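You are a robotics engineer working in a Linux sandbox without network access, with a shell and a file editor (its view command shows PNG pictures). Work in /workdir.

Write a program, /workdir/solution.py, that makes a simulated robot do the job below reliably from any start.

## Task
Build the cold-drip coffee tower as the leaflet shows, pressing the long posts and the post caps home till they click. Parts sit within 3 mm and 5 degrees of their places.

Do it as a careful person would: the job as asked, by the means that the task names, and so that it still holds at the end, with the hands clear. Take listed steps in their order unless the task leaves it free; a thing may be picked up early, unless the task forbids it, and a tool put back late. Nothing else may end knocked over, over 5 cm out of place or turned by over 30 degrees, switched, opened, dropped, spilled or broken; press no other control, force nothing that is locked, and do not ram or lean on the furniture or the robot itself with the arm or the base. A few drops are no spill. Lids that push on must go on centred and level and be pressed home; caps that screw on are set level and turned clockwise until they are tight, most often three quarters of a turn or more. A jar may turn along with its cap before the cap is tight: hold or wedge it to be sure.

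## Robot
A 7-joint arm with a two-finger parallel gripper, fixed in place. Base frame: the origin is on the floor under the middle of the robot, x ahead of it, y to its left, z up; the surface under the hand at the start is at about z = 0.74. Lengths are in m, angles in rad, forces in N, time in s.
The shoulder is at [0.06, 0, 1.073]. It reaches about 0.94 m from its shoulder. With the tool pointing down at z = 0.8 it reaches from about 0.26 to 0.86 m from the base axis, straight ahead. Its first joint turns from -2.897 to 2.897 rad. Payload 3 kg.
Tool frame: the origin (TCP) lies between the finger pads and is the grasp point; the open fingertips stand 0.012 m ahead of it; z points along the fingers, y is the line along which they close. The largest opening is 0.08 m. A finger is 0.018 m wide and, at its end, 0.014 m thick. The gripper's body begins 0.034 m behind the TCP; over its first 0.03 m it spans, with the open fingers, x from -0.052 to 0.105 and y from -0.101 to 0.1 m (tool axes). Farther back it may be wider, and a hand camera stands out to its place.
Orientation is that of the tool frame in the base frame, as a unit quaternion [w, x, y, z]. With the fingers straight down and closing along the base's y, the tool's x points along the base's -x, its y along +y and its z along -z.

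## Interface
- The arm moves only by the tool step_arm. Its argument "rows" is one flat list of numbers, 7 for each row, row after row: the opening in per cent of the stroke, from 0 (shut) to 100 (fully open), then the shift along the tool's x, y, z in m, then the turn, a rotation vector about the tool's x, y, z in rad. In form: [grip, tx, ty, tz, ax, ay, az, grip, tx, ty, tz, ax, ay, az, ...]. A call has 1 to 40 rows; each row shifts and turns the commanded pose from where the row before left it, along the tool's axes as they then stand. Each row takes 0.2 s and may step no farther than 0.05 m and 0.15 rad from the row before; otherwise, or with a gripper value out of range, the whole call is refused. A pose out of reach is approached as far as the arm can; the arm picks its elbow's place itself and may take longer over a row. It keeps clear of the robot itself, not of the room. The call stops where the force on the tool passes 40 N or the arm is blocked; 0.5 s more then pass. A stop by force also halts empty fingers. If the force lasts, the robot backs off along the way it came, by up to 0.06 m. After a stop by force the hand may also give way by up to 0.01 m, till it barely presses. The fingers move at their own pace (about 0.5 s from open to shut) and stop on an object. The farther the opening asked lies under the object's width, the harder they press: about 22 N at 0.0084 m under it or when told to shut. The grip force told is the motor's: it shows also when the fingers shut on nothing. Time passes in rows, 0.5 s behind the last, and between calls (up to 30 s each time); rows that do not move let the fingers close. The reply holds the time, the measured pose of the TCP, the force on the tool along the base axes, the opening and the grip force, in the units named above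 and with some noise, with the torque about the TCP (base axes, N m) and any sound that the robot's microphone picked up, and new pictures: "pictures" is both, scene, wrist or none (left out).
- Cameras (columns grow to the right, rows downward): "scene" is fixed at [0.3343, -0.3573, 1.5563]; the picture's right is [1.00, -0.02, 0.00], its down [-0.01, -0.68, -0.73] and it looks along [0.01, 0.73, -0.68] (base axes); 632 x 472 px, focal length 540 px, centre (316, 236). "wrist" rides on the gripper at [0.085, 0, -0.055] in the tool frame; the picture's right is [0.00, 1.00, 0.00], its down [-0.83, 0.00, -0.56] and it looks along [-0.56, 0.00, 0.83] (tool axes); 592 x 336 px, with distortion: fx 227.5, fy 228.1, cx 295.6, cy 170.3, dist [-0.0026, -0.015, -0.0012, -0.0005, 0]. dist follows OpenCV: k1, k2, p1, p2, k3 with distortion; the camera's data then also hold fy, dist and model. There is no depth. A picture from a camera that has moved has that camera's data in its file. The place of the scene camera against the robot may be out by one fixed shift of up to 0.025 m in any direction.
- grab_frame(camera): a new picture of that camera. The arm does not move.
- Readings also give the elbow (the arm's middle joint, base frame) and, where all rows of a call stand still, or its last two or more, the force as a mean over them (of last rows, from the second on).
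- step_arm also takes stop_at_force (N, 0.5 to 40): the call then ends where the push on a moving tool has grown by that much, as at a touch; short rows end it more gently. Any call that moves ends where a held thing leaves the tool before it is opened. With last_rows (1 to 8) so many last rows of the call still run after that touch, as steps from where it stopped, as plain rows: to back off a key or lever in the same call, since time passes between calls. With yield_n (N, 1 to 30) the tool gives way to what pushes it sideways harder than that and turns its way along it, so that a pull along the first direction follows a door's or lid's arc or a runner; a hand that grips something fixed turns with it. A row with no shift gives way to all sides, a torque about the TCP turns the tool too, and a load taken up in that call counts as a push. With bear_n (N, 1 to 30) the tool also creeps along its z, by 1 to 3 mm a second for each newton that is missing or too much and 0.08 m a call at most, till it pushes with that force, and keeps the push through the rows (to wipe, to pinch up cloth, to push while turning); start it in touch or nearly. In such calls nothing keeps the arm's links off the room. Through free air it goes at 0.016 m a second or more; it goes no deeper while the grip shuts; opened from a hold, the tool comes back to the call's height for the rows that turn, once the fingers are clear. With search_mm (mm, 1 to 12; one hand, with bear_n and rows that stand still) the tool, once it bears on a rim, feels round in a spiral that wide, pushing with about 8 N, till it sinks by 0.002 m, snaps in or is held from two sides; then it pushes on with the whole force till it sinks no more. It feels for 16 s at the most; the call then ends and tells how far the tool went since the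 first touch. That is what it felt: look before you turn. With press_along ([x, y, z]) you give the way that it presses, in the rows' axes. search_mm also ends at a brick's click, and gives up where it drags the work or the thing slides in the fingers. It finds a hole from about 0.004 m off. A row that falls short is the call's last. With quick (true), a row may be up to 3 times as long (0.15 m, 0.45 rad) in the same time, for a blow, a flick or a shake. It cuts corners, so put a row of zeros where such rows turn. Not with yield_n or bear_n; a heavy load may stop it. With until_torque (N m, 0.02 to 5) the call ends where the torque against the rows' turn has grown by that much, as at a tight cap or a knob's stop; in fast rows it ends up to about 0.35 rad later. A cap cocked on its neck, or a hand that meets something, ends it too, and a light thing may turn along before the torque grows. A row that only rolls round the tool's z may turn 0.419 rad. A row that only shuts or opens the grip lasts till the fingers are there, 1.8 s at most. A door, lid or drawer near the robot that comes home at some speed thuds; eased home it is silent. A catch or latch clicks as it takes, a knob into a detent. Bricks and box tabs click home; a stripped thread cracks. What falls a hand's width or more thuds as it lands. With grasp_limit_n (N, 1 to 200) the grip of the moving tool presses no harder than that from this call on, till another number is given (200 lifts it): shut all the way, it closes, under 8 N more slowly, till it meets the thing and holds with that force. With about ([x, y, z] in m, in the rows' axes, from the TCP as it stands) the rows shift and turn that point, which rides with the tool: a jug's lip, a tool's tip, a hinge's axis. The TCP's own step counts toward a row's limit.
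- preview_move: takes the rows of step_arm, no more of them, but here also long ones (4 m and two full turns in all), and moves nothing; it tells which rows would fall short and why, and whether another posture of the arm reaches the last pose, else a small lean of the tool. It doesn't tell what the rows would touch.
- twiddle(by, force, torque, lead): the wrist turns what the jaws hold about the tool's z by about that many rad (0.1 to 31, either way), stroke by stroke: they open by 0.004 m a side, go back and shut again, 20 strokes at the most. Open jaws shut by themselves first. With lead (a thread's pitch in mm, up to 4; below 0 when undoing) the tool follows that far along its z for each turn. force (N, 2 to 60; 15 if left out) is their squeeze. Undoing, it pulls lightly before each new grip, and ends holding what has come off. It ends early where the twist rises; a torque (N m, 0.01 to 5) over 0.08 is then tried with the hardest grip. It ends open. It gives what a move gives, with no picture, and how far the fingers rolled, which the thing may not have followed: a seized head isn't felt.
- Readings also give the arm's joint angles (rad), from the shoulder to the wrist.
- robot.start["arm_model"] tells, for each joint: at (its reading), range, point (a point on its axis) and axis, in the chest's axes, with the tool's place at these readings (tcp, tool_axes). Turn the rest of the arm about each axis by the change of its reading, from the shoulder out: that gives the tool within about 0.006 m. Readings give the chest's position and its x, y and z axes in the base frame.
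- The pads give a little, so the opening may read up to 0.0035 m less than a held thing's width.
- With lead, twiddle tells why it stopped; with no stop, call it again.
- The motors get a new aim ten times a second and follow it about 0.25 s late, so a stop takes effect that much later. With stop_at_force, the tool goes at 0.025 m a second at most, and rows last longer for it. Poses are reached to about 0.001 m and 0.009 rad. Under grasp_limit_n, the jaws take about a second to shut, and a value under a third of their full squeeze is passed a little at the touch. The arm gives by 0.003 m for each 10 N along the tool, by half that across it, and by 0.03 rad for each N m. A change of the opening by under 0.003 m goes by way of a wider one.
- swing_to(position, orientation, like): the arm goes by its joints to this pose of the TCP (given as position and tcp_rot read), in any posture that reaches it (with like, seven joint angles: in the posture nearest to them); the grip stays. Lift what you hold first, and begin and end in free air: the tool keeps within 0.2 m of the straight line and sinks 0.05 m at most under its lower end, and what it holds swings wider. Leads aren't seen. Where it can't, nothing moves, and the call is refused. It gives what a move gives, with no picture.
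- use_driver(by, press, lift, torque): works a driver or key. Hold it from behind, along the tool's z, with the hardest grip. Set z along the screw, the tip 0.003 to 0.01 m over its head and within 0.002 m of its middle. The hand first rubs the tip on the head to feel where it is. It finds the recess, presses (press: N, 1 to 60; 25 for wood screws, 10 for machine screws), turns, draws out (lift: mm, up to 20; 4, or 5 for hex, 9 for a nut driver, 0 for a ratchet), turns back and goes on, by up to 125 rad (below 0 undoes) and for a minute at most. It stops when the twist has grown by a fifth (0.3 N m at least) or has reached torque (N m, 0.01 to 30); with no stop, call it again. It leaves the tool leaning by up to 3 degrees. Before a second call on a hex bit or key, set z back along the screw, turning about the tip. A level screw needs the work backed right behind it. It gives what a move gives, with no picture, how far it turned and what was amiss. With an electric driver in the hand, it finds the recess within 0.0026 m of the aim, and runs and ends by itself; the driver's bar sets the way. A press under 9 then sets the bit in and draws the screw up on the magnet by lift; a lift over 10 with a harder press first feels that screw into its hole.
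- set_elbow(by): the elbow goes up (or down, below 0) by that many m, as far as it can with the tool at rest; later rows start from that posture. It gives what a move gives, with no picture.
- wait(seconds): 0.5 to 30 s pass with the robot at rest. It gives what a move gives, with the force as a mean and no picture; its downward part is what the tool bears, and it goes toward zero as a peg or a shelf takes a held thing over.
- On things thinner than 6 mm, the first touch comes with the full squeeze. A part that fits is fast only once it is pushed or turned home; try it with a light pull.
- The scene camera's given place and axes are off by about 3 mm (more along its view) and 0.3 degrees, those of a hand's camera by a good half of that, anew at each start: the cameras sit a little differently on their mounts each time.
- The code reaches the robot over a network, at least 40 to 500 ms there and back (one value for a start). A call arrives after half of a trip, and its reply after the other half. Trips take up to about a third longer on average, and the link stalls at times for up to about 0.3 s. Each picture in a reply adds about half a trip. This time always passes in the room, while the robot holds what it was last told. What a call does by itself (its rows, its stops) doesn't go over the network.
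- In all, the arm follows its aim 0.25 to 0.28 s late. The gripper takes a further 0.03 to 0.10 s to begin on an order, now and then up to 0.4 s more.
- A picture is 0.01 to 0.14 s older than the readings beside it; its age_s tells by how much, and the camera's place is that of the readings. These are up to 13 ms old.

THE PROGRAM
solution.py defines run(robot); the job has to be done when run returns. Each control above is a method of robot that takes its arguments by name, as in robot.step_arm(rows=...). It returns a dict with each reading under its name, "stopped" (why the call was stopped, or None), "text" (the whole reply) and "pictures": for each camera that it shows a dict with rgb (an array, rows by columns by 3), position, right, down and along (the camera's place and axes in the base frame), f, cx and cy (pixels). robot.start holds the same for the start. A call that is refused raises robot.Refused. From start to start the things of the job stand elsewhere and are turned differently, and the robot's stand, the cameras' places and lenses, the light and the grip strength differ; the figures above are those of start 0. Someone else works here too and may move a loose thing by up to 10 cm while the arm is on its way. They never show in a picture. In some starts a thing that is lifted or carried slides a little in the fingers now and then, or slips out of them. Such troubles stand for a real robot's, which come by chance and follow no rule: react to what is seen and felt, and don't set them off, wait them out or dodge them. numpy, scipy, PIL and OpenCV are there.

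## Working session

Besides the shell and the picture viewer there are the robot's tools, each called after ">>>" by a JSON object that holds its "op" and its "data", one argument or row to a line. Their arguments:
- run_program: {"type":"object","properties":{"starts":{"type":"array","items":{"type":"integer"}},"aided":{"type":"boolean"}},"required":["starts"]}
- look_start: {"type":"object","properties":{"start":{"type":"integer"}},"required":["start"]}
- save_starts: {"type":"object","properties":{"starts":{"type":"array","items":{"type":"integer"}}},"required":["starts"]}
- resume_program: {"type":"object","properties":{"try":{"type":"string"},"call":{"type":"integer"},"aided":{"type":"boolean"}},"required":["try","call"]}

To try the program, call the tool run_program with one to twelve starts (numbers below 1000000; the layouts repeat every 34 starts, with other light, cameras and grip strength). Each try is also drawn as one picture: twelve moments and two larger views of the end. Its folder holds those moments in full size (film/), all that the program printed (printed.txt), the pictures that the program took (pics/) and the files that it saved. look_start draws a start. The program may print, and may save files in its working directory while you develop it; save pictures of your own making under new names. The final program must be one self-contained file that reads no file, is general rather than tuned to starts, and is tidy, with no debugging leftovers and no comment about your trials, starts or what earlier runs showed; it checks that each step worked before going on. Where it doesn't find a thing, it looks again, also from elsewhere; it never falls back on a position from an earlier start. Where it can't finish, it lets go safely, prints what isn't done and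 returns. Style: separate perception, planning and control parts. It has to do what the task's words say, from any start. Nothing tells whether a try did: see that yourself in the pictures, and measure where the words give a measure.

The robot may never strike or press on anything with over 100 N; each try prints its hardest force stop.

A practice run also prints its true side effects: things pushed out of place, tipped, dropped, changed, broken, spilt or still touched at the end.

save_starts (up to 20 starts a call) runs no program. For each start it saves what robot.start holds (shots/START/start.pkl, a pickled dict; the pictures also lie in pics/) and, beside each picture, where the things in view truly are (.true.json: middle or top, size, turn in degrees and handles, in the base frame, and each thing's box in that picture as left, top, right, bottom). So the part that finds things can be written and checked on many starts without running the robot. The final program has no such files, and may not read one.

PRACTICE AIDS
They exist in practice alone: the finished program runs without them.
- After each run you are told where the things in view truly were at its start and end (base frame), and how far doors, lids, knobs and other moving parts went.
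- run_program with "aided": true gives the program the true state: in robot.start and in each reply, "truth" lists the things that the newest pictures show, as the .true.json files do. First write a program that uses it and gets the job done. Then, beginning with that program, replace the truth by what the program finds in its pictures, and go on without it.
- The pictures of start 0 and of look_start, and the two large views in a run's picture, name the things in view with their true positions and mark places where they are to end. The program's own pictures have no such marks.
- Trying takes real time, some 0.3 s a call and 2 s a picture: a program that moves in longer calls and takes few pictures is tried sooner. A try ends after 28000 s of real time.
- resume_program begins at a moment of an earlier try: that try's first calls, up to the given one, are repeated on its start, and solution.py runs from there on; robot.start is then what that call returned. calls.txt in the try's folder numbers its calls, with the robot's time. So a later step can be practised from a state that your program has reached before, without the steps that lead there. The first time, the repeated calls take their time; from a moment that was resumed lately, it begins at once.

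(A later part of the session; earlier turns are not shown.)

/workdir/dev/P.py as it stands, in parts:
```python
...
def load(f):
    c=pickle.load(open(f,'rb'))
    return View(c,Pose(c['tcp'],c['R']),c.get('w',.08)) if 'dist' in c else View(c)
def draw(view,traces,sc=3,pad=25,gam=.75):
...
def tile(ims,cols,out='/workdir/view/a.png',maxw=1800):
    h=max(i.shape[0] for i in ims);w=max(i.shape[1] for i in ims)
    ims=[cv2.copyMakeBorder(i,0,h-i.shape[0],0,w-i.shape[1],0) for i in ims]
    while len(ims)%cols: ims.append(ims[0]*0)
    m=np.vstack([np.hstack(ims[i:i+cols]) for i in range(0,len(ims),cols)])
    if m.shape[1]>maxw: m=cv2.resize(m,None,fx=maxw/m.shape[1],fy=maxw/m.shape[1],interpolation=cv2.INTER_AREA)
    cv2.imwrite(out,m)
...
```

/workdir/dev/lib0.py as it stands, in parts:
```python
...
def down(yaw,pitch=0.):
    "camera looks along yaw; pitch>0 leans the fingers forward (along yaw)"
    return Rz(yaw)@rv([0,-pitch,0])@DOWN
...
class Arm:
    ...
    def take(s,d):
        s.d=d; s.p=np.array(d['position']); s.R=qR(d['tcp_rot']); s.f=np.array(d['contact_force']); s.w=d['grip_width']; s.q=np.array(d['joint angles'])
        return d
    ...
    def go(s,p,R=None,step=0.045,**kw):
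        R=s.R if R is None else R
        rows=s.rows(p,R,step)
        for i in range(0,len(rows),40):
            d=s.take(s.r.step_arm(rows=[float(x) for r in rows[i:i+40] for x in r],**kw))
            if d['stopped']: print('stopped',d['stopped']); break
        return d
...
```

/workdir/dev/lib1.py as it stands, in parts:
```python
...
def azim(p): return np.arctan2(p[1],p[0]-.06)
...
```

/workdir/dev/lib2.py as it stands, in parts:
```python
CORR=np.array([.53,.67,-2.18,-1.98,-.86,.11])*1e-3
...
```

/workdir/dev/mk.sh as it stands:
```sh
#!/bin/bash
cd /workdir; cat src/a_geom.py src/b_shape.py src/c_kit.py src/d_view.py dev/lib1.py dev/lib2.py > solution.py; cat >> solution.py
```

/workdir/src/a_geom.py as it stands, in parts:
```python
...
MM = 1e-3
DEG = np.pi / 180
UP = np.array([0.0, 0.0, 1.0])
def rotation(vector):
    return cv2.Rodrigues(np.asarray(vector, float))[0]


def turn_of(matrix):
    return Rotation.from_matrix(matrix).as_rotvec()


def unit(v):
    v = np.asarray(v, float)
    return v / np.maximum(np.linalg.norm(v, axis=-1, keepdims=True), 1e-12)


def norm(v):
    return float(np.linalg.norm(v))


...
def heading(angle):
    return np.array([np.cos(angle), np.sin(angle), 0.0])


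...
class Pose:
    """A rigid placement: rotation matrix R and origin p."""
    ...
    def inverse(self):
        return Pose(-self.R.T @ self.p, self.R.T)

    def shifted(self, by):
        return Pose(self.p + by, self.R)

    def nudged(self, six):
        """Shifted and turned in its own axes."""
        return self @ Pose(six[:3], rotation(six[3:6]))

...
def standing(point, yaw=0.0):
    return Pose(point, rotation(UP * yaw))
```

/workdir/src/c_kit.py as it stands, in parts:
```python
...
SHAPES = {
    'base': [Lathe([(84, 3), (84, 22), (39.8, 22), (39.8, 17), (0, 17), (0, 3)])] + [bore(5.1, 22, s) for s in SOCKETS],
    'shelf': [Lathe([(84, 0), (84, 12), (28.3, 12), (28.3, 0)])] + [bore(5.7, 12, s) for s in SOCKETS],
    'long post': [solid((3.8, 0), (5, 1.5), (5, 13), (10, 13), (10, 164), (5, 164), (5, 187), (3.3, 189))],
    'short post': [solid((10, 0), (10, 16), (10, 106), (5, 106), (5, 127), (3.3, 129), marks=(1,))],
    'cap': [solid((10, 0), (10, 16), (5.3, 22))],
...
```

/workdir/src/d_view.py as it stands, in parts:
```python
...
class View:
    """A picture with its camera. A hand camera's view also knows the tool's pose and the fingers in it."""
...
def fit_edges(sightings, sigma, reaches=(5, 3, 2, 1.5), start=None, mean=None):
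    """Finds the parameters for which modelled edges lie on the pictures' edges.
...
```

```bash
cd /workdir; dev/mk.sh <<'EOF'
def run(robot):
    import sys; sys.stdout=open('log.txt','w',buffering=1)
    A=Arm(robot)
    b=np.array([.4121,.4347,.74]); az=azim(b); p=b+UP*.12; R=down(az)
    A.go(p,R,still=4)
    MO=Pose([.085,0,-.054],rotation([-.4683,-.4680,1.5210]))
    B=standing(b,46.8*DEG)
    for name,d in(('y',R[:,1]),('x',R[:,0])):
        for sgn in (1,-1):
            for i in range(7):
                A.go(A.cp+d*.0004*sgn,still=1); p1=A.p.copy()
                r=A.take(robot.grab_frame(camera='wrist')); v=View(r['pictures']['wrist'],Pose(A.p,A.R),A.w)
                T=v.given@MO.inverse()
                cam=v.given.nudged(CORR)
                f=fit_edges([(v,SHAPES['base'],lambda x:cam.inverse()@standing(B.p+[x[0],x[1],0],B.yaw+x[2]),())],[.003,.003,.03])
                L=lambda w:(R.T@(w-p)*1e3)[:2].round(1)
                print(name,'cmd',L(A.cp),'rep',L(p1),L(A.p),'cam',L(T.p),'base seen',(R.T@[*f.x[:2],0]*1e3)[:2].round(2),'rot cam',(turn_of(R.T@T.R)*1e3).round(1),'rep',(turn_of(R.T@A.R)*1e3).round(1))
EOF
```

```text
(no output)
```

>>> {"op": "run_program", "data": {
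  "starts": [0]
}}

```text
start 0: the program crashed; ended at 5 s after 3 calls; force stops 0; side effects: none; picture: runs/016_start0/film.png
truly, at the start (base frame, m): tower base middle [0.413, 0.434, 0.751], turned -43.0 degrees; short post middle [0.544, 0.336, 0.822], turned -32.0 degrees; short post middle [0.591, 0.306, 0.822], turned -32.0 degrees; short post middle [0.639, 0.276, 0.822], turned -32.0 degrees; round shelf middle [0.289, 0.687, 0.746], turned -44.0 degrees; round shelf middle [-0.057, 0.729, 0.746], turned 21.0 degrees; glass carafe middle [0.512, 0.233, 0.792], turned 8.0 degrees; funnel lid middle [0.278, 0.376, 0.75], turned 48.0 degrees; grounds cylinder middle [0.467, 0.107, 0.777], turned 148.0 degrees; filter disc middle [0.129, 0.574, 0.769], turned -62.0 degrees; shower lid middle [0.042, 0.499, 0.749], turned -53.0 degrees; water flask middle [0.643, 0.104, 0.792], turned 35.0 degrees; flask lid middle [0.2, 0.827, 0.75], turned 119.0 degrees; valve needle middle [0.683, 0.247, 0.807], turned -32.0 degrees; long post middle [0.589, 0.373, 0.839], turned -32.0 degrees; post cap middle [0.222, 0.403, 0.751], turned 125.0 degrees
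truly, at the end (base frame, m): tower base middle [0.413, 0.434, 0.751], turned -43.0 degrees; short post middle [0.544, 0.336, 0.822], turned -32.0 degrees; short post middle [0.591, 0.306, 0.822], turned -32.0 degrees; short post middle [0.639, 0.276, 0.822], turned -32.0 degrees; round shelf middle [0.289, 0.687, 0.746], turned -44.0 degrees; round shelf middle [-0.057, 0.729, 0.746], turned 21.0 degrees; glass carafe middle [0.512, 0.233, 0.792], turned 8.0 degrees; funnel lid middle [0.278, 0.376, 0.75], turned 48.0 degrees; grounds cylinder middle [0.467, 0.107, 0.777], turned 148.0 degrees; filter disc middle [0.129, 0.574, 0.769], turned -62.0 degrees; shower lid middle [0.042, 0.499, 0.749], turned -53.0 degrees; water flask middle [0.643, 0.104, 0.792], turned 35.0 degrees; flask lid middle [0.2, 0.827, 0.75], turned 119.0 degrees; valve needle middle [0.683, 0.247, 0.807], turned -32.0 degrees; long post middle [0.589, 0.373, 0.839], turned -32.0 degrees; post cap middle [0.222, 0.403, 0.751], turned 125.0 degrees
Traceback (most recent call last):
  File "solution.py", line 526, in run
    r=A.take(robot.grab_frame(camera='wrist')); v=View(r['pictures']['wrist'],Pose(A.p,A.R),A.w)
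  File "solution.py", line 376, in take
    s.d=d; s.p=np.array(d['position']); s.R=qR(d['tcp_rot']); s.f=np.array(d.get('mean force',d['contact_force'])); s.w=d['grip_width']; s.q=np.array(d['joint angles'])
                        ~^^^^^^^^^^^^
KeyError: 'position'
```

```bash
cd /workdir; cat runs/016*/log.txt
```

```text
(no output)
```

```bash
cd /workdir; sed -i "s/r=A.take(robot.grab_frame(camera='wrist')); v=View/r=A.go(A.cp,pictures='wrist'); v=View/" solution.py
```

```text
(no output)
```

>>> {"op": "run_program", "data": {
  "starts": [0]
}}

```text
start 0: the program ran to its end; ended at 55 s after 57 calls; force stops 0; side effects: none; picture: runs/017_start0/film.png
truly, at the start (base frame, m): tower base middle [0.413, 0.434, 0.751], turned -43.0 degrees; short post middle [0.544, 0.336, 0.822], turned -32.0 degrees; short post middle [0.591, 0.306, 0.822], turned -32.0 degrees; short post middle [0.639, 0.276, 0.822], turned -32.0 degrees; round shelf middle [0.289, 0.687, 0.746], turned -44.0 degrees; round shelf middle [-0.057, 0.729, 0.746], turned 21.0 degrees; glass carafe middle [0.512, 0.233, 0.792], turned 8.0 degrees; funnel lid middle [0.278, 0.376, 0.75], turned 48.0 degrees; grounds cylinder middle [0.467, 0.107, 0.777], turned 148.0 degrees; filter disc middle [0.129, 0.574, 0.769], turned -62.0 degrees; shower lid middle [0.042, 0.499, 0.749], turned -53.0 degrees; water flask middle [0.643, 0.104, 0.792], turned 35.0 degrees; flask lid middle [0.2, 0.827, 0.75], turned 119.0 degrees; valve needle middle [0.683, 0.247, 0.807], turned -32.0 degrees; long post middle [0.589, 0.373, 0.839], turned -32.0 degrees; post cap middle [0.222, 0.403, 0.751], turned 125.0 degrees
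truly, at the end (base frame, m): tower base middle [0.413, 0.434, 0.751], turned -43.0 degrees; short post middle [0.544, 0.336, 0.822], turned -32.0 degrees; short post middle [0.591, 0.306, 0.822], turned -32.0 degrees; short post middle [0.639, 0.276, 0.822], turned -32.0 degrees; round shelf middle [0.289, 0.687, 0.746], turned -44.0 degrees; round shelf middle [-0.057, 0.729, 0.746], turned 21.0 degrees; glass carafe middle [0.512, 0.233, 0.792], turned 8.0 degrees; funnel lid middle [0.278, 0.376, 0.75], turned 48.0 degrees; grounds cylinder middle [0.467, 0.107, 0.777], turned 148.0 degrees; filter disc middle [0.129, 0.574, 0.769], turned -62.0 degrees; shower lid middle [0.042, 0.499, 0.749], turned -53.0 degrees; water flask middle [0.643, 0.104, 0.792], turned 35.0 degrees; flask lid middle [0.2, 0.827, 0.75], turned 119.0 degrees; valve needle middle [0.683, 0.247, 0.807], turned -32.0 degrees; long post middle [0.589, 0.373, 0.839], turned -32.0 degrees; post cap middle [0.222, 0.403, 0.751], turned 125.0 degrees
```

```bash
cd /workdir; cat runs/017*/log.txt
```

```text
y cmd [-0.   0.4] rep [-0.2 -0.5] [-0.2 -0.5] cam [0.4 0.6] base seen [0.88 0.3 ] rot cam [ 3.4  1.7 -1.7] rep [ 3.6  1.7 -1.5]
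y cmd [-0.   0.8] rep [-0.3 -0.5] [-0.2 -0.6] cam [0.4 0.5] base seen [0.82 0.25] rot cam [ 3.4  1.7 -1.7] rep [ 3.6  1.7 -1.5]
y cmd [-0.   1.2] rep [-0.1  1.2] [0.  1.1] cam [0.6 1.9] base seen [1.02 0.07] rot cam [ 3.4  2.1 -1.6] rep [ 3.6  1.7 -1.5]
y cmd [-0.   1.6] rep [-0.1  1.2] [-0.1  1.2] cam [0.6 1.9] base seen [1.03 0.06] rot cam [ 3.4  2.1 -1.6] rep [ 3.6  1.7 -1.5]
y cmd [-0.  2.] rep [-0.3  2.6] [-0.3  2.5] cam [0.2 3.1] base seen [ 0.97 -0.1 ] rot cam [ 3.5  1.9 -1.6] rep [ 3.6  1.7 -1.5]
y cmd [-0.   2.4] rep [-0.3  2.5] [-0.3  2.5] cam [0.2 3.1] base seen [ 0.98 -0.11] rot cam [ 3.5  1.9 -1.6] rep [ 3.6  1.7 -1.5]
y cmd [-0.   2.8] rep [0.2 3.3] [0.2 3.2] cam [0.9 3.9] base seen [1.08 0.03] rot cam [ 3.4  2.  -1.9] rep [ 3.6  1.7 -1.5]
y cmd [-0.   2.4] rep [-0.4  2.4] [-0.4  2.4] cam [0.4 3.2] base seen [1.14 0.01] rot cam [ 3.8  2.2 -1.4] rep [ 3.6  1.7 -1.5]
y cmd [-0.  2.] rep [-0.4  2.4] [-0.4  2.4] cam [0.4 3.2] base seen [1.13 0.  ] rot cam [ 3.8  2.2 -1.5] rep [ 3.6  1.7 -1.5]
y cmd [-0.   1.6] rep [0.4 1.6] [0.4 1.6] cam [0.9 2.3] base seen [ 0.8  -0.23] rot cam [ 3.3  2.  -1.7] rep [ 3.6  1.7 -1.5]
y cmd [-0.   1.2] rep [0.5 1.7] [0.4 1.6] cam [0.9 2.3] base seen [ 0.8  -0.23] rot cam [ 3.3  2.  -1.7] rep [ 3.6  1.7 -1.5]
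y cmd [-0.   0.8] rep [-0.3  1.1] [-0.2  1.2] cam [0.3 1.7] base seen [ 0.84 -0.07] rot cam [ 3.5  1.8 -1.9] rep [ 3.6  1.7 -1.5]
y cmd [-0.   0.4] rep [-0.8  0.3] [-0.7  0.3] cam [-0.1  0.7] base seen [ 0.96 -0.3 ] rot cam [ 3.6  1.6 -1.5] rep [ 3.6  1.7 -1.5]
y cmd [0. 0.] rep [-0.7  0.3] [-0.7  0.3] cam [-0.1  0.7] base seen [ 0.98 -0.3 ] rot cam [ 3.6  1.6 -1.5] rep [ 3.6  1.7 -1.5]
x cmd [0.4 0. ] rep [0.6 0.4] [0.6 0.4] cam [1.2 1.2] base seen [0.98 0.05] rot cam [ 3.6  2.1 -1.6] rep [ 3.6  1.7 -1.5]
x cmd [0.8 0. ] rep [0.6 0.4] [0.6 0.4] cam [1.2 1.2] base seen [0.98 0.04] rot cam [ 3.6  2.1 -1.6] rep [ 3.6  1.7 -1.5]
x cmd [1.2 0. ] rep [0.6 0.4] [0.6 0.4] cam [1.2 1.2] base seen [0.98 0.03] rot cam [ 3.6  2.1 -1.7] rep [ 3.6  1.7 -1.5]
x cmd [1.6 0. ] rep [0.6 0.4] [0.6 0.4] cam [1.2 1.2] base seen [0.99 0.03] rot cam [ 3.6  2.1 -1.7] rep [ 3.6  1.7 -1.5]
x cmd [2. 0.] rep [ 1.4 -0.2] [ 1.4 -0.2] cam [1.9 0.4] base seen [ 0.86 -0.12] rot cam [ 3.3  1.9 -1.7] rep [ 3.6  1.7 -1.5]
x cmd [2.4 0. ] rep [1.8 0.5] [1.9 0.4] cam [2.6 1.4] base seen [0.92 0.02] rot cam [ 3.6  1.9 -1.6] rep [ 3.6  1.7 -1.5]
x cmd [2.8 0. ] rep [1.9 0.4] [1.9 0.4] cam [2.6 1.4] base seen [ 0.93 -0.  ] rot cam [ 3.6  1.9 -1.6] rep [ 3.6  1.7 -1.5]
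x cmd [2.4 0. ] rep [1.9 0.4] [1.9 0.4] cam [2.6 1.4] base seen [ 0.92 -0.  ] rot cam [ 3.6  1.9 -1.6] rep [ 3.6  1.7 -1.5]
x cmd [2. 0.] rep [ 1.5 -0.3] [ 1.5 -0.3] cam [2.  0.3] base seen [ 0.92 -0.26] rot cam [ 3.5  1.8 -1.5] rep [ 3.6  1.7 -1.5]
x cmd [1.6 0. ] rep [ 1.5 -0.3] [ 1.5 -0.3] cam [2.  0.3] base seen [ 0.91 -0.26] rot cam [ 3.5  1.8 -1.5] rep [ 3.6  1.7 -1.5]
x cmd [1.2 0. ] rep [0.4 0.5] [0.4 0.3] cam [1.3 1. ] base seen [ 1.09 -0.13] rot cam [ 3.5  2.  -1.7] rep [ 3.6  1.7 -1.5]
x cmd [0.8 0. ] rep [0.4 0.3] [0.4 0.3] cam [1.4 1. ] base seen [ 1.17 -0.19] rot cam [ 3.5  2.1 -1.6] rep [ 3.6  1.7 -1.5]
x cmd [0.4 0. ] rep [0.4 0.3] [0.4 0.3] cam [1.3 1. ] base seen [ 1.11 -0.12] rot cam [ 3.5  2.1 -1.6] rep [ 3.6  1.7 -1.5]
x cmd [0. 0.] rep [-0.1 -0.3] [-0.1 -0.3] cam [0.8 0.3] base seen [ 1.16 -0.13] rot cam [ 3.6  2.  -1.7] rep [ 3.6  1.7 -1.5]
```

```bash
cd /workdir; cat > dev/ov2.py <<'EOF'
import sys; sys.path.insert(0,'/workdir/dev')
from P import *
CORR=np.array([.43,.73,-3.2,-3.4,-.58,.29])*1e-3
ims=[]
for kind,f,P,gz in (('carafe','carafe',(.5108,.2328),.102),('cylinder','cyl',(.4659,.107),.072),('flask','flask',(.6419,.104),.102)):
    vs=[load(f'runs/005_start0/{f}{k}.pkl') for k in range(3)]
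    for v in vs: v.camera=v.given.nudged(CORR)
    ft=fit_edges([(v,SHAPES[kind],lambda x,v=v:v.camera.inverse()@standing([P[0]+x[0],P[1]+x[1],.74]),()) for v in vs],[.002,.002])
    print(kind,ft.x*1e3,ft.support)
    for v,t in list(zip(vs,ft.traces))[1:]: ims.append(draw(v,[t],3,12,1.0))
    v=load(f'runs/007_start0/{f}_w.pkl'); C=v.given.nudged(CORR).inverse()@v.tool
    H=Pose([0,.001,gz],np.diag([-1,1,-1.]))
    ft=fit_edges([(v,SHAPES[kind],lambda x:C@Pose(x[:3])@H,())],[.001,.001,.001]); print(ft.x*1e3,ft.support)
    ims.append(draw(v,ft.traces,3,12,1.0))
tile(ims,3)
EOF
python3 dev/ov2.py
```

```text
carafe [0.15 0.12] 0.7128205128205128
[-0.09 -0.43 -1.31] 0.8275862068965517
cylinder [1.46 0.43] 0.6164229471316085
[ 2.25 -0.58 -2.71] 0.6961038961038961
flask [ 1.03 -0.79] 0.5080160320641283
[ 0.83 -1.32 -2.4 ] 0.4745762711864407
```

View /workdir/view/a.png

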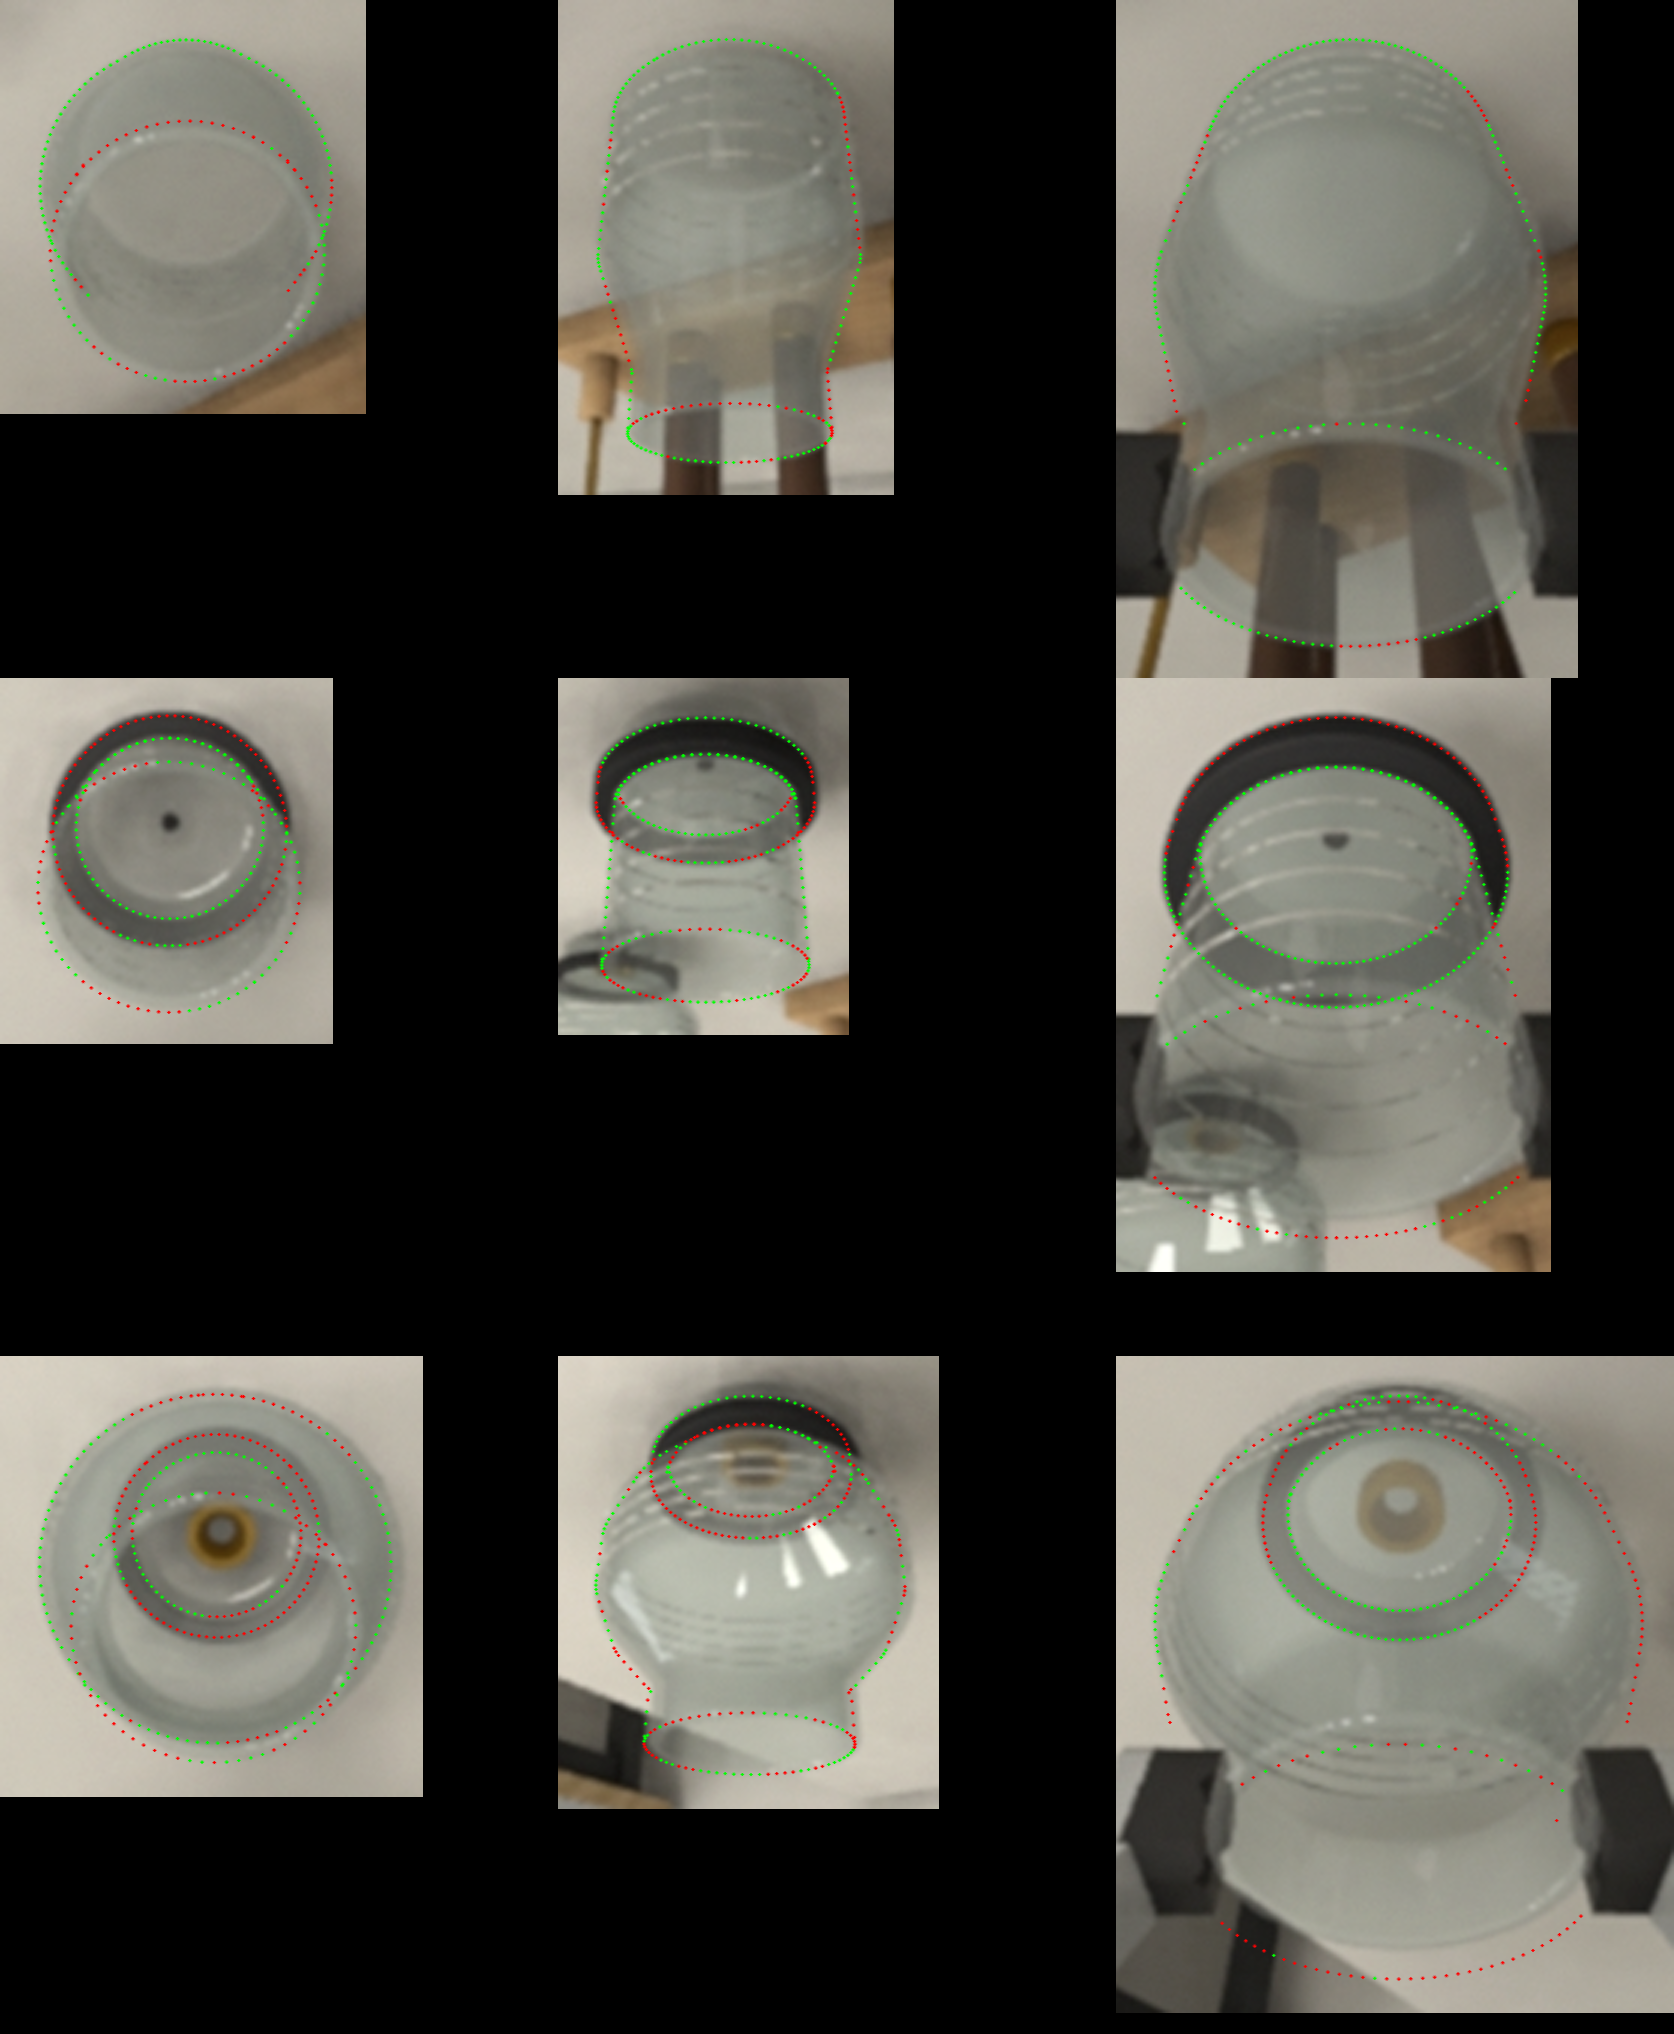

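```bash
cd /workdir; python3 - <<'EOF'
s=open('src/a_geom.py').read()
s+='''

def hand_down(yaw, pitch=0.0):
    """The tool pointing down, its camera looking toward yaw; a pitch above zero swings the fingers that way."""
    return rotation(UP * yaw) @ rotation([0, -pitch, 0]) @ np.diag([-1.0, 1.0, -1.0])


def between(a, b, share):
    return Pose(a.p + share * (b.p - a.p), a.R @ rotation(share * turn_of(a.R.T @ b.R)))


def flat(v):
    return np.asarray(v) * [1, 1, 0]
'''
open('src/a_geom.py','w').write(s)
EOF
cat > src/g_arm.py <<'EOF'


# ============================================================== control

class Trouble(Exception):
    """A step did not work."""


class Dropped(Trouble):
    """The part has left the fingers."""


class Arm:
    """Moves the tool, and keeps track of what it was told and of what it felt and heard."""

    def __init__(self, robot):
        self.robot = robot
        self.heard = []
        self.note(robot.start)
        self.aim = self.tool
        self.jaws = STROKE

    def note(self, reply):
        self.reply = reply
        w, x, y, z = reply['tcp_rot']
        self.tool = Pose(reply['position'], Rotation.from_quat([x, y, z, w]).as_matrix())
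        self.force = np.array(reply.get('mean force', reply['contact_force']))
        self.opening = reply['grip_width']
        for line in reply['text'].splitlines():
            if line.startswith('heard:'):
                self.heard += line[6:].replace(',', ' ').split()

    def send(self, poses, **options):
        """One call with a row for each pose. Tells whether it ended at a touch that was asked for."""
        rows = []
        for last, pose in zip([self.aim] + poses, poses):
            step = last.inverse() @ pose
            rows += [100 * self.jaws / STROKE, *step.p, *turn_of(step.R)]
        self.note(self.robot.step_arm(rows=[float(number) for number in rows], **options))
        began, self.aim = self.aim, poses[-1]
        stopped = self.reply['stopped']
        if stopped and 'as was asked' in self.reply['text']:
            way = unit(self.aim.p - began.p)
            self.aim = Pose(began.p + way * (way @ (self.tool.p - began.p)), began.R)
            return True
        if stopped or 'out of reach' in self.reply['text']:
            self.aim = self.tool
            if 'left the tool' in self.reply['text']:
                raise Dropped('the part slipped out of the fingers')
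            raise Trouble(f'the arm was stopped ({stopped or "out of reach"})')
        return False

    def steps(self, poses, stride):
        steps = []
        for last, pose in zip([self.aim] + poses, poses):
            count = int(max(norm(pose.p - last.p) / stride, norm(turn_of(last.R.T @ pose.R)) / 0.14)) + 1
            steps += [between(last, pose, (k + 1) / count) for k in range(count)]
        return steps

    def move(self, *poses, stride=0.04, rest=0, **options):
        """Goes through the poses in free air."""
        steps = self.steps(list(poses), stride) + [poses[-1]] * rest
        while len(steps) > 40:
            self.send(steps[:30])
            steps = steps[30:]
        self.send(steps, **options)

    def feel(self, shift, force, stride=0.002):
        """Goes straight on, slowly, until the shift is made or the tool meets that force. Tells whether it did."""
        steps = self.steps([self.aim.shifted(shift)], stride)
        return any(self.send(steps[k:k + 40], stop_at_force=force) for k in range(0, len(steps), 40))

    def settle_at(self, pose, stride=0.02):
        """Goes to a pose nearby, and takes out what the readings show to be left of the way."""
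        self.move(Pose(self.aim.p + pose.p - self.tool.p, pose.R @ self.tool.R.T @ self.aim.R), stride=stride, rest=1)
        for _ in range(3):
            left = pose.p - self.tool.p
            turn = turn_of(pose.R @ self.tool.R.T)
            if norm(flat(left)) < 0.6 * MM and abs(left[2]) < 1.0 * MM and norm(turn) < 0.008:
                break
            self.move(Pose(self.aim.p + 0.7 * left, rotation(0.7 * turn) @ self.aim.R), rest=1)
        self.aim = between(self.aim, self.tool, 0.5)

    def set_jaws(self, opening):
        self.jaws = min(opening, STROKE)
        self.send([self.aim])

    def picture(self, *poses, stride=0.04):
        """What the hand camera shows once the tool has gone through the poses and come to rest."""
        self.move(*(poses or [self.aim]), stride=stride, rest=3 if poses else 0, pictures='wrist')
        return self.reply['pictures']['wrist']
EOF
cat > /tmp/head.py <<'EOF'
STROKE=.08
import pickle
def snap(A,name,*poses):
    p=A.picture(*poses); pickle.dump(dict(p,tcp=A.tool.p,R=A.tool.R,w=A.opening,q=A.reply['joint angles'],elbow=A.reply['elbow']),open(name+'.pkl','wb'))
def polar(r,a,z): return np.array([.06,0,z])+r*heading(a)
def azim(p): return np.arctan2(p[1],p[0]-.06)
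def run(robot):
    import sys; sys.stdout=open('log.txt','w',buffering=1)
    A=Arm(robot); T={}
    tr=robot.start['truth']
    for t in (tr['scene'] if 'scene' in tr else tr['things']) if isinstance(tr,dict) else tr: T.setdefault(t['name'],np.array(t['centre']))
    b=flat(T['tower base'])+UP*.762; az=azim(b)
    A.move(Pose([*A.aim.p[:2],1.07],A.aim.R))
    sg=1 if azim(A.aim.p)<az else -1
    k=0
    for r,order in((.34,sg),(.58,-sg)):
        for da in np.array([-42,-14,14,42])*order:
            a=az+da*DEG; snap(A,f'sv{k}',Pose(polar(r,a,1.06),hand_down(a,-10*DEG))); k+=1
    k=0
    for dy,h,back in((0,.22,0),(-85,.2,0),(85,.2,0),(0,.2,.06)):
        a=az+dy*DEG; snap(A,f'cal{k}',Pose(b+UP*h-heading(a)*(.04+back),hand_down(a))); k+=1
EOF
cat src/a_geom.py src/g_arm.py /tmp/head.py > solution.py
```

```text
(no output)
```

>>> {"op": "run_program", "data": {
  "starts": [0,4,5,10,12,19,21,31],
  "aided": true
}}

```text
start 0: the program ran to its end; ended at 38 s after 13 calls; force stops 0; side effects: none; picture: runs/018_start0/film.png
truly, at the start (base frame, m): tower base middle [0.413, 0.434, 0.751], turned -43.0 degrees; short post middle [0.544, 0.336, 0.822], turned -32.0 degrees; short post middle [0.591, 0.306, 0.822], turned -32.0 degrees; short post middle [0.639, 0.276, 0.822], turned -32.0 degrees; round shelf middle [0.289, 0.687, 0.746], turned -44.0 degrees; round shelf middle [-0.057, 0.729, 0.746], turned 21.0 degrees; glass carafe middle [0.512, 0.233, 0.792], turned 8.0 degrees; funnel lid middle [0.278, 0.376, 0.75], turned 48.0 degrees; grounds cylinder middle [0.467, 0.107, 0.777], turned 148.0 degrees; filter disc middle [0.129, 0.574, 0.769], turned -62.0 degrees; shower lid middle [0.042, 0.499, 0.749], turned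 -53.0 degrees; water flask middle [0.643, 0.104, 0.792], turned 35.0 degrees; flask lid middle [0.2, 0.827, 0.75], turned 119.0 degrees; valve needle middle [0.683, 0.247, 0.807], turned -32.0 degrees; long post middle [0.589, 0.373, 0.839], turned -32.0 degrees; post cap middle [0.222, 0.403, 0.751], turned 125.0 degrees
truly, at the end (base frame, m): tower base middle [0.413, 0.434, 0.751], turned -43.0 degrees; short post middle [0.544, 0.336, 0.822], turned -32.0 degrees; short post middle [0.591, 0.306, 0.822], turned -32.0 degrees; short post middle [0.639, 0.276, 0.822], turned -32.0 degrees; round shelf middle [0.289, 0.687, 0.746], turned -44.0 degrees; round shelf middle [-0.057, 0.729, 0.746], turned 21.0 degrees; glass carafe middle [0.512, 0.233, 0.792], turned 8.0 degrees; funnel lid middle [0.278, 0.376, 0.75], turned 48.0 degrees; grounds cylinder middle [0.467, 0.107, 0.777], turned 148.0 degrees; filter disc middle [0.129, 0.574, 0.769], turned -62.0 degrees; shower lid middle [0.042, 0.499, 0.749], turned -53.0 degrees; water flask middle [0.643, 0.104, 0.792], turned 35.0 degrees; flask lid middle [0.2, 0.827, 0.75], turned 119.0 degrees; valve needle middle [0.683, 0.247, 0.807], turned -32.0 degrees; long post middle [0.589, 0.373, 0.839], turned -32.0 degrees; post cap middle [0.222, 0.403, 0.751], turned 125.0 degrees

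start 4: the program ran to its end; ended at 36 s after 13 calls; force stops 0; side effects: none; picture: runs/018_start4/film.png
truly, at the start (base frame, m): tower base middle [0.425, 0.315, 0.751], turned -131.0 degrees; short post middle [0.589, 0.297, 0.822], turned -46.0 degrees; short post middle [0.627, 0.256, 0.822], turned -46.0 degrees; short post middle [0.666, 0.216, 0.822], turned -46.0 degrees; round shelf middle [0.26, 0.463, 0.746], turned -59.0 degrees; round shelf middle [-0.013, 0.564, 0.746], turned 147.0 degrees; glass carafe middle [0.444, 0.01, 0.792], turned 175.0 degrees; funnel lid middle [0.185, 0.302, 0.75], turned 101.0 degrees; grounds cylinder middle [0.535, 0.194, 0.777], turned -124.0 degrees; filter disc middle [0.258, 0.233, 0.769], turned 108.0 degrees; shower lid middle [0.118, 0.372, 0.749], turned -61.0 degrees; water flask middle [0.706, -0.091, 0.792], turned -7.0 degrees; flask lid middle [0.203, 0.659, 0.75], turned -51.0 degrees; valve needle middle [0.703, 0.178, 0.807], turned -46.0 degrees; long post middle [0.641, 0.323, 0.839], turned -46.0 degrees; post cap middle [0.34, 0.194, 0.751], turned 134.0 degrees
truly, at the end (base frame, m): tower base middle [0.425, 0.315, 0.751], turned -131.0 degrees; short post middle [0.589, 0.297, 0.822], turned -46.0 degrees; short post middle [0.627, 0.256, 0.822], turned -46.0 degrees; short post middle [0.666, 0.216, 0.822], turned -46.0 degrees; round shelf middle [0.26, 0.463, 0.746], turned -59.0 degrees; round shelf middle [-0.013, 0.564, 0.746], turned 147.0 degrees; glass carafe middle [0.444, 0.01, 0.792], turned 175.0 degrees; funnel lid middle [0.185, 0.302, 0.75], turned 101.0 degrees; grounds cylinder middle [0.535, 0.194, 0.777], turned -124.0 degrees; filter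 disc middle [0.258, 0.233, 0.769], turned 108.0 degrees; shower lid middle [0.118, 0.372, 0.749], turned -61.0 degrees; water flask middle [0.706, -0.091, 0.792], turned -7.0 degrees; flask lid middle [0.203, 0.659, 0.75], turned -51.0 degrees; valve needle middle [0.703, 0.178, 0.807], turned -46.0 degrees; long post middle [0.641, 0.323, 0.839], turned -46.0 degrees; post cap middle [0.34, 0.194, 0.751], turned 134.0 degrees

start 5: the program ran to its end; ended at 40 s after 13 calls; force stops 0; side effects: none; picture: runs/018_start5/film.png
truly, at the start (base frame, m): tower base middle [0.557, 0.428, 0.751], turned -39.0 degrees; short post middle [0.706, 0.292, 0.822], turned -35.0 degrees; short post middle [0.751, 0.26, 0.822], turned -35.0 degrees; short post middle [0.797, 0.227, 0.822], turned -35.0 degrees; round shelf middle [0.42, 0.612, 0.746], turned 34.0 degrees; round shelf middle [0.154, 0.688, 0.746], turned 85.0 degrees; glass carafe middle [0.785, 0.46, 0.792], turned 123.0 degrees; funnel lid middle [0.349, 0.408, 0.75], turned -39.0 degrees; grounds cylinder middle [0.59, 0.194, 0.777], turned -42.0 degrees; filter disc middle [0.288, 0.551, 0.769], turned -43.0 degrees; shower lid middle [0.235, 0.479, 0.749], turned -22.0 degrees; water flask middle [0.673, 0.072, 0.792], turned -27.0 degrees; flask lid middle [0.349, 0.762, 0.75], turned 58.0 degrees; valve needle middle [0.84, 0.197, 0.807], turned -35.0 degrees; long post middle [0.753, 0.327, 0.839], turned -35.0 degrees; post cap middle [0.527, 0.165, 0.751], turned -48.0 degrees
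truly, at the end (base frame, m): tower base middle [0.557, 0.428, 0.751], turned -39.0 degrees; short post middle [0.706, 0.292, 0.822], turned -35.0 degrees; short post middle [0.751, 0.26, 0.822], turned -35.0 degrees; short post middle [0.797, 0.227, 0.822], turned -35.0 degrees; round shelf middle [0.42, 0.612, 0.746], turned 34.0 degrees; round shelf middle [0.154, 0.688, 0.746], turned 85.0 degrees; glass carafe middle [0.785, 0.46, 0.792], turned 123.0 degrees; funnel lid middle [0.349, 0.408, 0.75], turned -39.0 degrees; grounds cylinder middle [0.59, 0.194, 0.777], turned -42.0 degrees; filter disc middle [0.288, 0.551, 0.769], turned -43.0 degrees; shower lid middle [0.235, 0.479, 0.749], turned -22.0 degrees; water flask middle [0.673, 0.072, 0.792], turned -27.0 degrees; flask lid middle [0.349, 0.762, 0.75], turned 58.0 degrees; valve needle middle [0.84, 0.197, 0.807], turned -35.0 degrees; long post middle [0.753, 0.327, 0.839], turned -35.0 degrees; post cap middle [0.527, 0.165, 0.751], turned -48.0 degrees

start 10: the program ran to its end; ended at 39 s after 13 calls; force stops 0; side effects: none; picture: runs/018_start10/film.png
truly, at the start (base frame, m): tower base middle [0.585, 0.559, 0.751], turned -46.0 degrees; short post middle [0.534, 0.342, 0.822], turned -51.0 degrees; short post middle [0.569, 0.299, 0.822], turned -51.0 degrees; short post middle [0.604, 0.255, 0.822], turned -51.0 degrees; round shelf middle [0.333, 0.662, 0.746], turned -44.0 degrees; round shelf middle [0.065, 0.685, 0.746], turned 131.0 degrees; glass carafe middle [0.51, 0.156, 0.792], turned 132.0 degrees; funnel lid middle [0.24, 0.406, 0.75], turned 30.0 degrees; grounds cylinder middle [0.705, 0.131, 0.777], turned 19.0 degrees; filter disc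 middle [0.486, 0.467, 0.769], turned 155.0 degrees; shower lid middle [0.163, 0.499, 0.749], turned -75.0 degrees; water flask middle [0.863, 0.234, 0.792], turned -178.0 degrees; flask lid middle [0.185, 0.774, 0.75], turned -89.0 degrees; valve needle middle [0.638, 0.214, 0.807], turned -51.0 degrees; long post middle [0.588, 0.363, 0.839], turned -51.0 degrees; post cap middle [0.408, 0.251, 0.751], turned -146.0 degrees
truly, at the end (base frame, m): tower base middle [0.585, 0.559, 0.751], turned -46.0 degrees; short post middle [0.534, 0.342, 0.822], turned -51.0 degrees; short post middle [0.569, 0.299, 0.822], turned -51.0 degrees; short post middle [0.604, 0.255, 0.822], turned -51.0 degrees; round shelf middle [0.333, 0.662, 0.746], turned -44.0 degrees; round shelf middle [0.065, 0.685, 0.746], turned 131.0 degrees; glass carafe middle [0.51, 0.156, 0.792], turned 132.0 degrees; funnel lid middle [0.24, 0.406, 0.75], turned 30.0 degrees; grounds cylinder middle [0.705, 0.131, 0.777], turned 19.0 degrees; filter disc middle [0.486, 0.467, 0.769], turned 155.0 degrees; shower lid middle [0.163, 0.499, 0.749], turned -75.0 degrees; water flask middle [0.863, 0.234, 0.792], turned -178.0 degrees; flask lid middle [0.185, 0.774, 0.75], turned -89.0 degrees; valve needle middle [0.638, 0.214, 0.807], turned -51.0 degrees; long post middle [0.588, 0.363, 0.839], turned -51.0 degrees; post cap middle [0.408, 0.251, 0.751], turned -146.0 degrees

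start 12: the program ran to its end; ended at 43 s after 13 calls; force stops 0; side effects: none; picture: runs/018_start12/film.png
truly, at the start (base frame, m): tower base middle [0.332, 0.403, 0.751], turned -45.0 degrees; short post middle [0.482, 0.316, 0.822], turned -44.0 degrees; short post middle [0.522, 0.277, 0.822], turned -44.0 degrees; short post middle [0.563, 0.238, 0.822], turned -44.0 degrees; round shelf middle [0.23, 0.573, 0.746], turned -40.0 degrees; round shelf middle [-0.028, 0.686, 0.746], turned -71.0 degrees; glass carafe middle [0.428, 0.202, 0.792], turned -110.0 degrees; funnel lid middle [0.179, 0.366, 0.75], turned 68.0 degrees; grounds cylinder middle [0.733, 0.343, 0.777], turned -62.0 degrees; filter disc middle [0.066, 0.813, 0.769], turned 154.0 degrees; shower lid middle [0.06, 0.543, 0.749], turned -45.0 degrees; water flask middle [0.573, 0.093, 0.792], turned -151.0 degrees; flask lid middle [0.173, 0.711, 0.75], turned 127.0 degrees; valve needle middle [0.601, 0.201, 0.807], turned -44.0 degrees; long post middle [0.534, 0.344, 0.839], turned -44.0 degrees; post cap middle [0.42, 0.483, 0.751], turned 130.0 degrees
truly, at the end (base frame, m): tower base middle [0.332, 0.403, 0.751], turned -45.0 degrees; short post middle [0.482, 0.316, 0.822], turned -44.0 degrees; short post middle [0.522, 0.277, 0.822], turned -44.0 degrees; short post middle [0.563, 0.238, 0.822], turned -44.0 degrees; round shelf middle [0.23, 0.573, 0.746], turned -40.0 degrees; round shelf middle [-0.028, 0.686, 0.746], turned -71.0 degrees; glass carafe middle [0.428, 0.202, 0.792], turned -110.0 degrees; funnel lid middle [0.179, 0.366, 0.75], turned 68.0 degrees; grounds cylinder middle [0.733, 0.343, 0.777], turned -62.0 degrees; filter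 disc middle [0.066, 0.813, 0.769], turned 154.0 degrees; shower lid middle [0.06, 0.543, 0.749], turned -45.0 degrees; water flask middle [0.573, 0.093, 0.792], turned -151.0 degrees; flask lid middle [0.173, 0.711, 0.75], turned 127.0 degrees; valve needle middle [0.601, 0.201, 0.807], turned -44.0 degrees; long post middle [0.534, 0.344, 0.839], turned -44.0 degrees; post cap middle [0.42, 0.483, 0.751], turned 130.0 degrees

start 19: the program ran to its end; ended at 43 s after 13 calls; force stops 0; side effects: none; picture: runs/018_start19/film.png
truly, at the start (base frame, m): tower base middle [0.545, -0.055, 0.751], turned 134.0 degrees; short post middle [0.472, -0.231, 0.822], turned -87.0 degrees; short post middle [0.476, -0.287, 0.822], turned -87.0 degrees; short post middle [0.479, -0.343, 0.822], turned -87.0 degrees; round shelf middle [0.57, 0.181, 0.746], turned -100.0 degrees; round shelf middle [0.478, 0.442, 0.746], turned -92.0 degrees; glass carafe middle [0.355, -0.244, 0.792], turned 137.0 degrees; funnel lid middle [0.298, -0.049, 0.75], turned -154.0 degrees; grounds cylinder middle [0.682, -0.311, 0.777], turned 7.0 degrees; filter disc middle [0.352, 0.11, 0.769], turned 110.0 degrees; shower lid middle [0.381, -0.007, 0.749], turned 1.0 degrees; water flask middle [0.352, -0.418, 0.792], turned 147.0 degrees; flask lid middle [0.638, 0.391, 0.75], turned 120.0 degrees; valve needle middle [0.482, -0.396, 0.807], turned -87.0 degrees; long post middle [0.529, -0.245, 0.839], turned -87.0 degrees; post cap middle [0.335, 0.2, 0.751], turned -27.0 degrees
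truly, at the end (base frame, m): tower base middle [0.545, -0.055, 0.751], turned 134.0 degrees; short post middle [0.472, -0.231, 0.822], turned -87.0 degrees; short post middle [0.476, -0.287, 0.822], turned -87.0 degrees; short post middle [0.479, -0.343, 0.822], turned -87.0 degrees; round shelf middle [0.57, 0.181, 0.746], turned -100.0 degrees; round shelf middle [0.478, 0.442, 0.746], turned -92.0 degrees; glass carafe middle [0.355, -0.244, 0.792], turned 137.0 degrees; funnel lid middle [0.298, -0.049, 0.75], turned -154.0 degrees; grounds cylinder middle [0.682, -0.311, 0.777], turned 7.0 degrees; filter disc middle [0.352, 0.11, 0.769], turned 110.0 degrees; shower lid middle [0.381, -0.007, 0.749], turned 1.0 degrees; water flask middle [0.352, -0.418, 0.792], turned 147.0 degrees; flask lid middle [0.638, 0.391, 0.75], turned 120.0 degrees; valve needle middle [0.482, -0.396, 0.807], turned -87.0 degrees; long post middle [0.529, -0.245, 0.839], turned -87.0 degrees; post cap middle [0.335, 0.2, 0.751], turned -27.0 degrees

start 21: the program ran to its end; ended at 39 s after 13 calls; force stops 0; side effects: none; picture: runs/018_start21/film.png
truly, at the start (base frame, m): tower base middle [0.76, 0.011, 0.751], turned -176.0 degrees; short post middle [0.794, -0.136, 0.822], turned -80.0 degrees; short post middle [0.803, -0.191, 0.822], turned -80.0 degrees; short post middle [0.813, -0.247, 0.822], turned -80.0 degrees; round shelf middle [0.735, 0.216, 0.746], turned -85.0 degrees; round shelf middle [0.588, 0.481, 0.746], turned 175.0 degrees; glass carafe middle [0.549, -0.178, 0.792], turned 21.0 degrees; funnel lid middle [0.578, 0.236, 0.75], turned 162.0 degrees; grounds cylinder middle [0.536, -0.352, 0.777], turned 88.0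 degrees; filter disc middle [0.562, -0.049, 0.769], turned -168.0 degrees; shower lid middle [0.486, 0.159, 0.749], turned 153.0 degrees; water flask middle [0.601, -0.474, 0.792], turned -65.0 degrees; flask lid middle [0.75, 0.401, 0.75], turned -131.0 degrees; valve needle middle [0.821, -0.299, 0.807], turned -80.0 degrees; long post middle [0.852, -0.145, 0.839], turned -80.0 degrees; post cap middle [0.588, 0.096, 0.751], turned 112.0 degrees
truly, at the end (base frame, m): tower base middle [0.76, 0.011, 0.751], turned -176.0 degrees; short post middle [0.794, -0.136, 0.822], turned -80.0 degrees; short post middle [0.803, -0.191, 0.822], turned -80.0 degrees; short post middle [0.813, -0.247, 0.822], turned -80.0 degrees; round shelf middle [0.735, 0.216, 0.746], turned -85.0 degrees; round shelf middle [0.588, 0.481, 0.746], turned 175.0 degrees; glass carafe middle [0.549, -0.178, 0.792], turned 21.0 degrees; funnel lid middle [0.578, 0.236, 0.75], turned 162.0 degrees; grounds cylinder middle [0.536, -0.352, 0.777], turned 88.0 degrees; filter disc middle [0.562, -0.049, 0.769], turned -168.0 degrees; shower lid middle [0.486, 0.159, 0.749], turned 153.0 degrees; water flask middle [0.601, -0.474, 0.792], turned -65.0 degrees; flask lid middle [0.75, 0.401, 0.75], turned -131.0 degrees; valve needle middle [0.821, -0.299, 0.807], turned -80.0 degrees; long post middle [0.852, -0.145, 0.839], turned -80.0 degrees; post cap middle [0.588, 0.096, 0.751], turned 112.0 degrees

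start 31: the program ran to its end; ended at 45 s after 13 calls; force stops 0; side effects: none; picture: runs/018_start31/film.png
truly, at the start (base frame, m): tower base middle [0.519, 0.358, 0.751], turned -46.0 degrees; short post middle [0.61, 0.264, 0.822], turned -41.0 degrees; short post middle [0.652, 0.228, 0.822], turned -41.0 degrees; short post middle [0.694, 0.191, 0.822], turned -41.0 degrees; round shelf middle [0.364, 0.59, 0.746], turned -45.0 degrees; round shelf middle [0.111, 0.676, 0.746], turned -89.0 degrees; glass carafe middle [0.418, 0.239, 0.792], turned 29.0 degrees; funnel lid middle [0.297, 0.422, 0.75], turned 136.0 degrees; grounds cylinder middle [0.912, 0.215, 0.777], turned 21.0 degrees; filter disc middle [0.244, 0.47, 0.769], turned -42.0 degrees; shower lid middle [0.152, 0.414, 0.749], turned 141.0 degrees; water flask middle [0.646, 0.019, 0.792], turned -126.0 degrees; flask lid middle [0.286, 0.811, 0.75], turned -167.0 degrees; valve needle middle [0.734, 0.156, 0.807], turned -41.0 degrees; long post middle [0.66, 0.295, 0.839], turned -41.0 degrees; post cap middle [0.297, 0.296, 0.751], turned -108.0 degrees
truly, at the end (base frame, m): tower base middle [0.519, 0.358, 0.751], turned -46.0 degrees; short post middle [0.61, 0.264, 0.822], turned -41.0 degrees; short post middle [0.652, 0.228, 0.822], turned -41.0 degrees; short post middle [0.694, 0.191, 0.822], turned -41.0 degrees; round shelf middle [0.364, 0.59, 0.746], turned -45.0 degrees; round shelf middle [0.111, 0.676, 0.746], turned -89.0 degrees; glass carafe middle [0.418, 0.239, 0.792], turned 29.0 degrees; funnel lid middle [0.297, 0.422, 0.75], turned 136.0 degrees; grounds cylinder middle [0.912, 0.215, 0.777], turned 21.0 degrees; filter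 disc middle [0.244, 0.47, 0.769], turned -42.0 degrees; shower lid middle [0.152, 0.414, 0.749], turned 141.0 degrees; water flask middle [0.646, 0.019, 0.792], turned -126.0 degrees; flask lid middle [0.286, 0.811, 0.75], turned -167.0 degrees; valve needle middle [0.734, 0.156, 0.807], turned -41.0 degrees; long post middle [0.66, 0.295, 0.839], turned -41.0 degrees; post cap middle [0.297, 0.296, 0.751], turned -108.0 degrees
```

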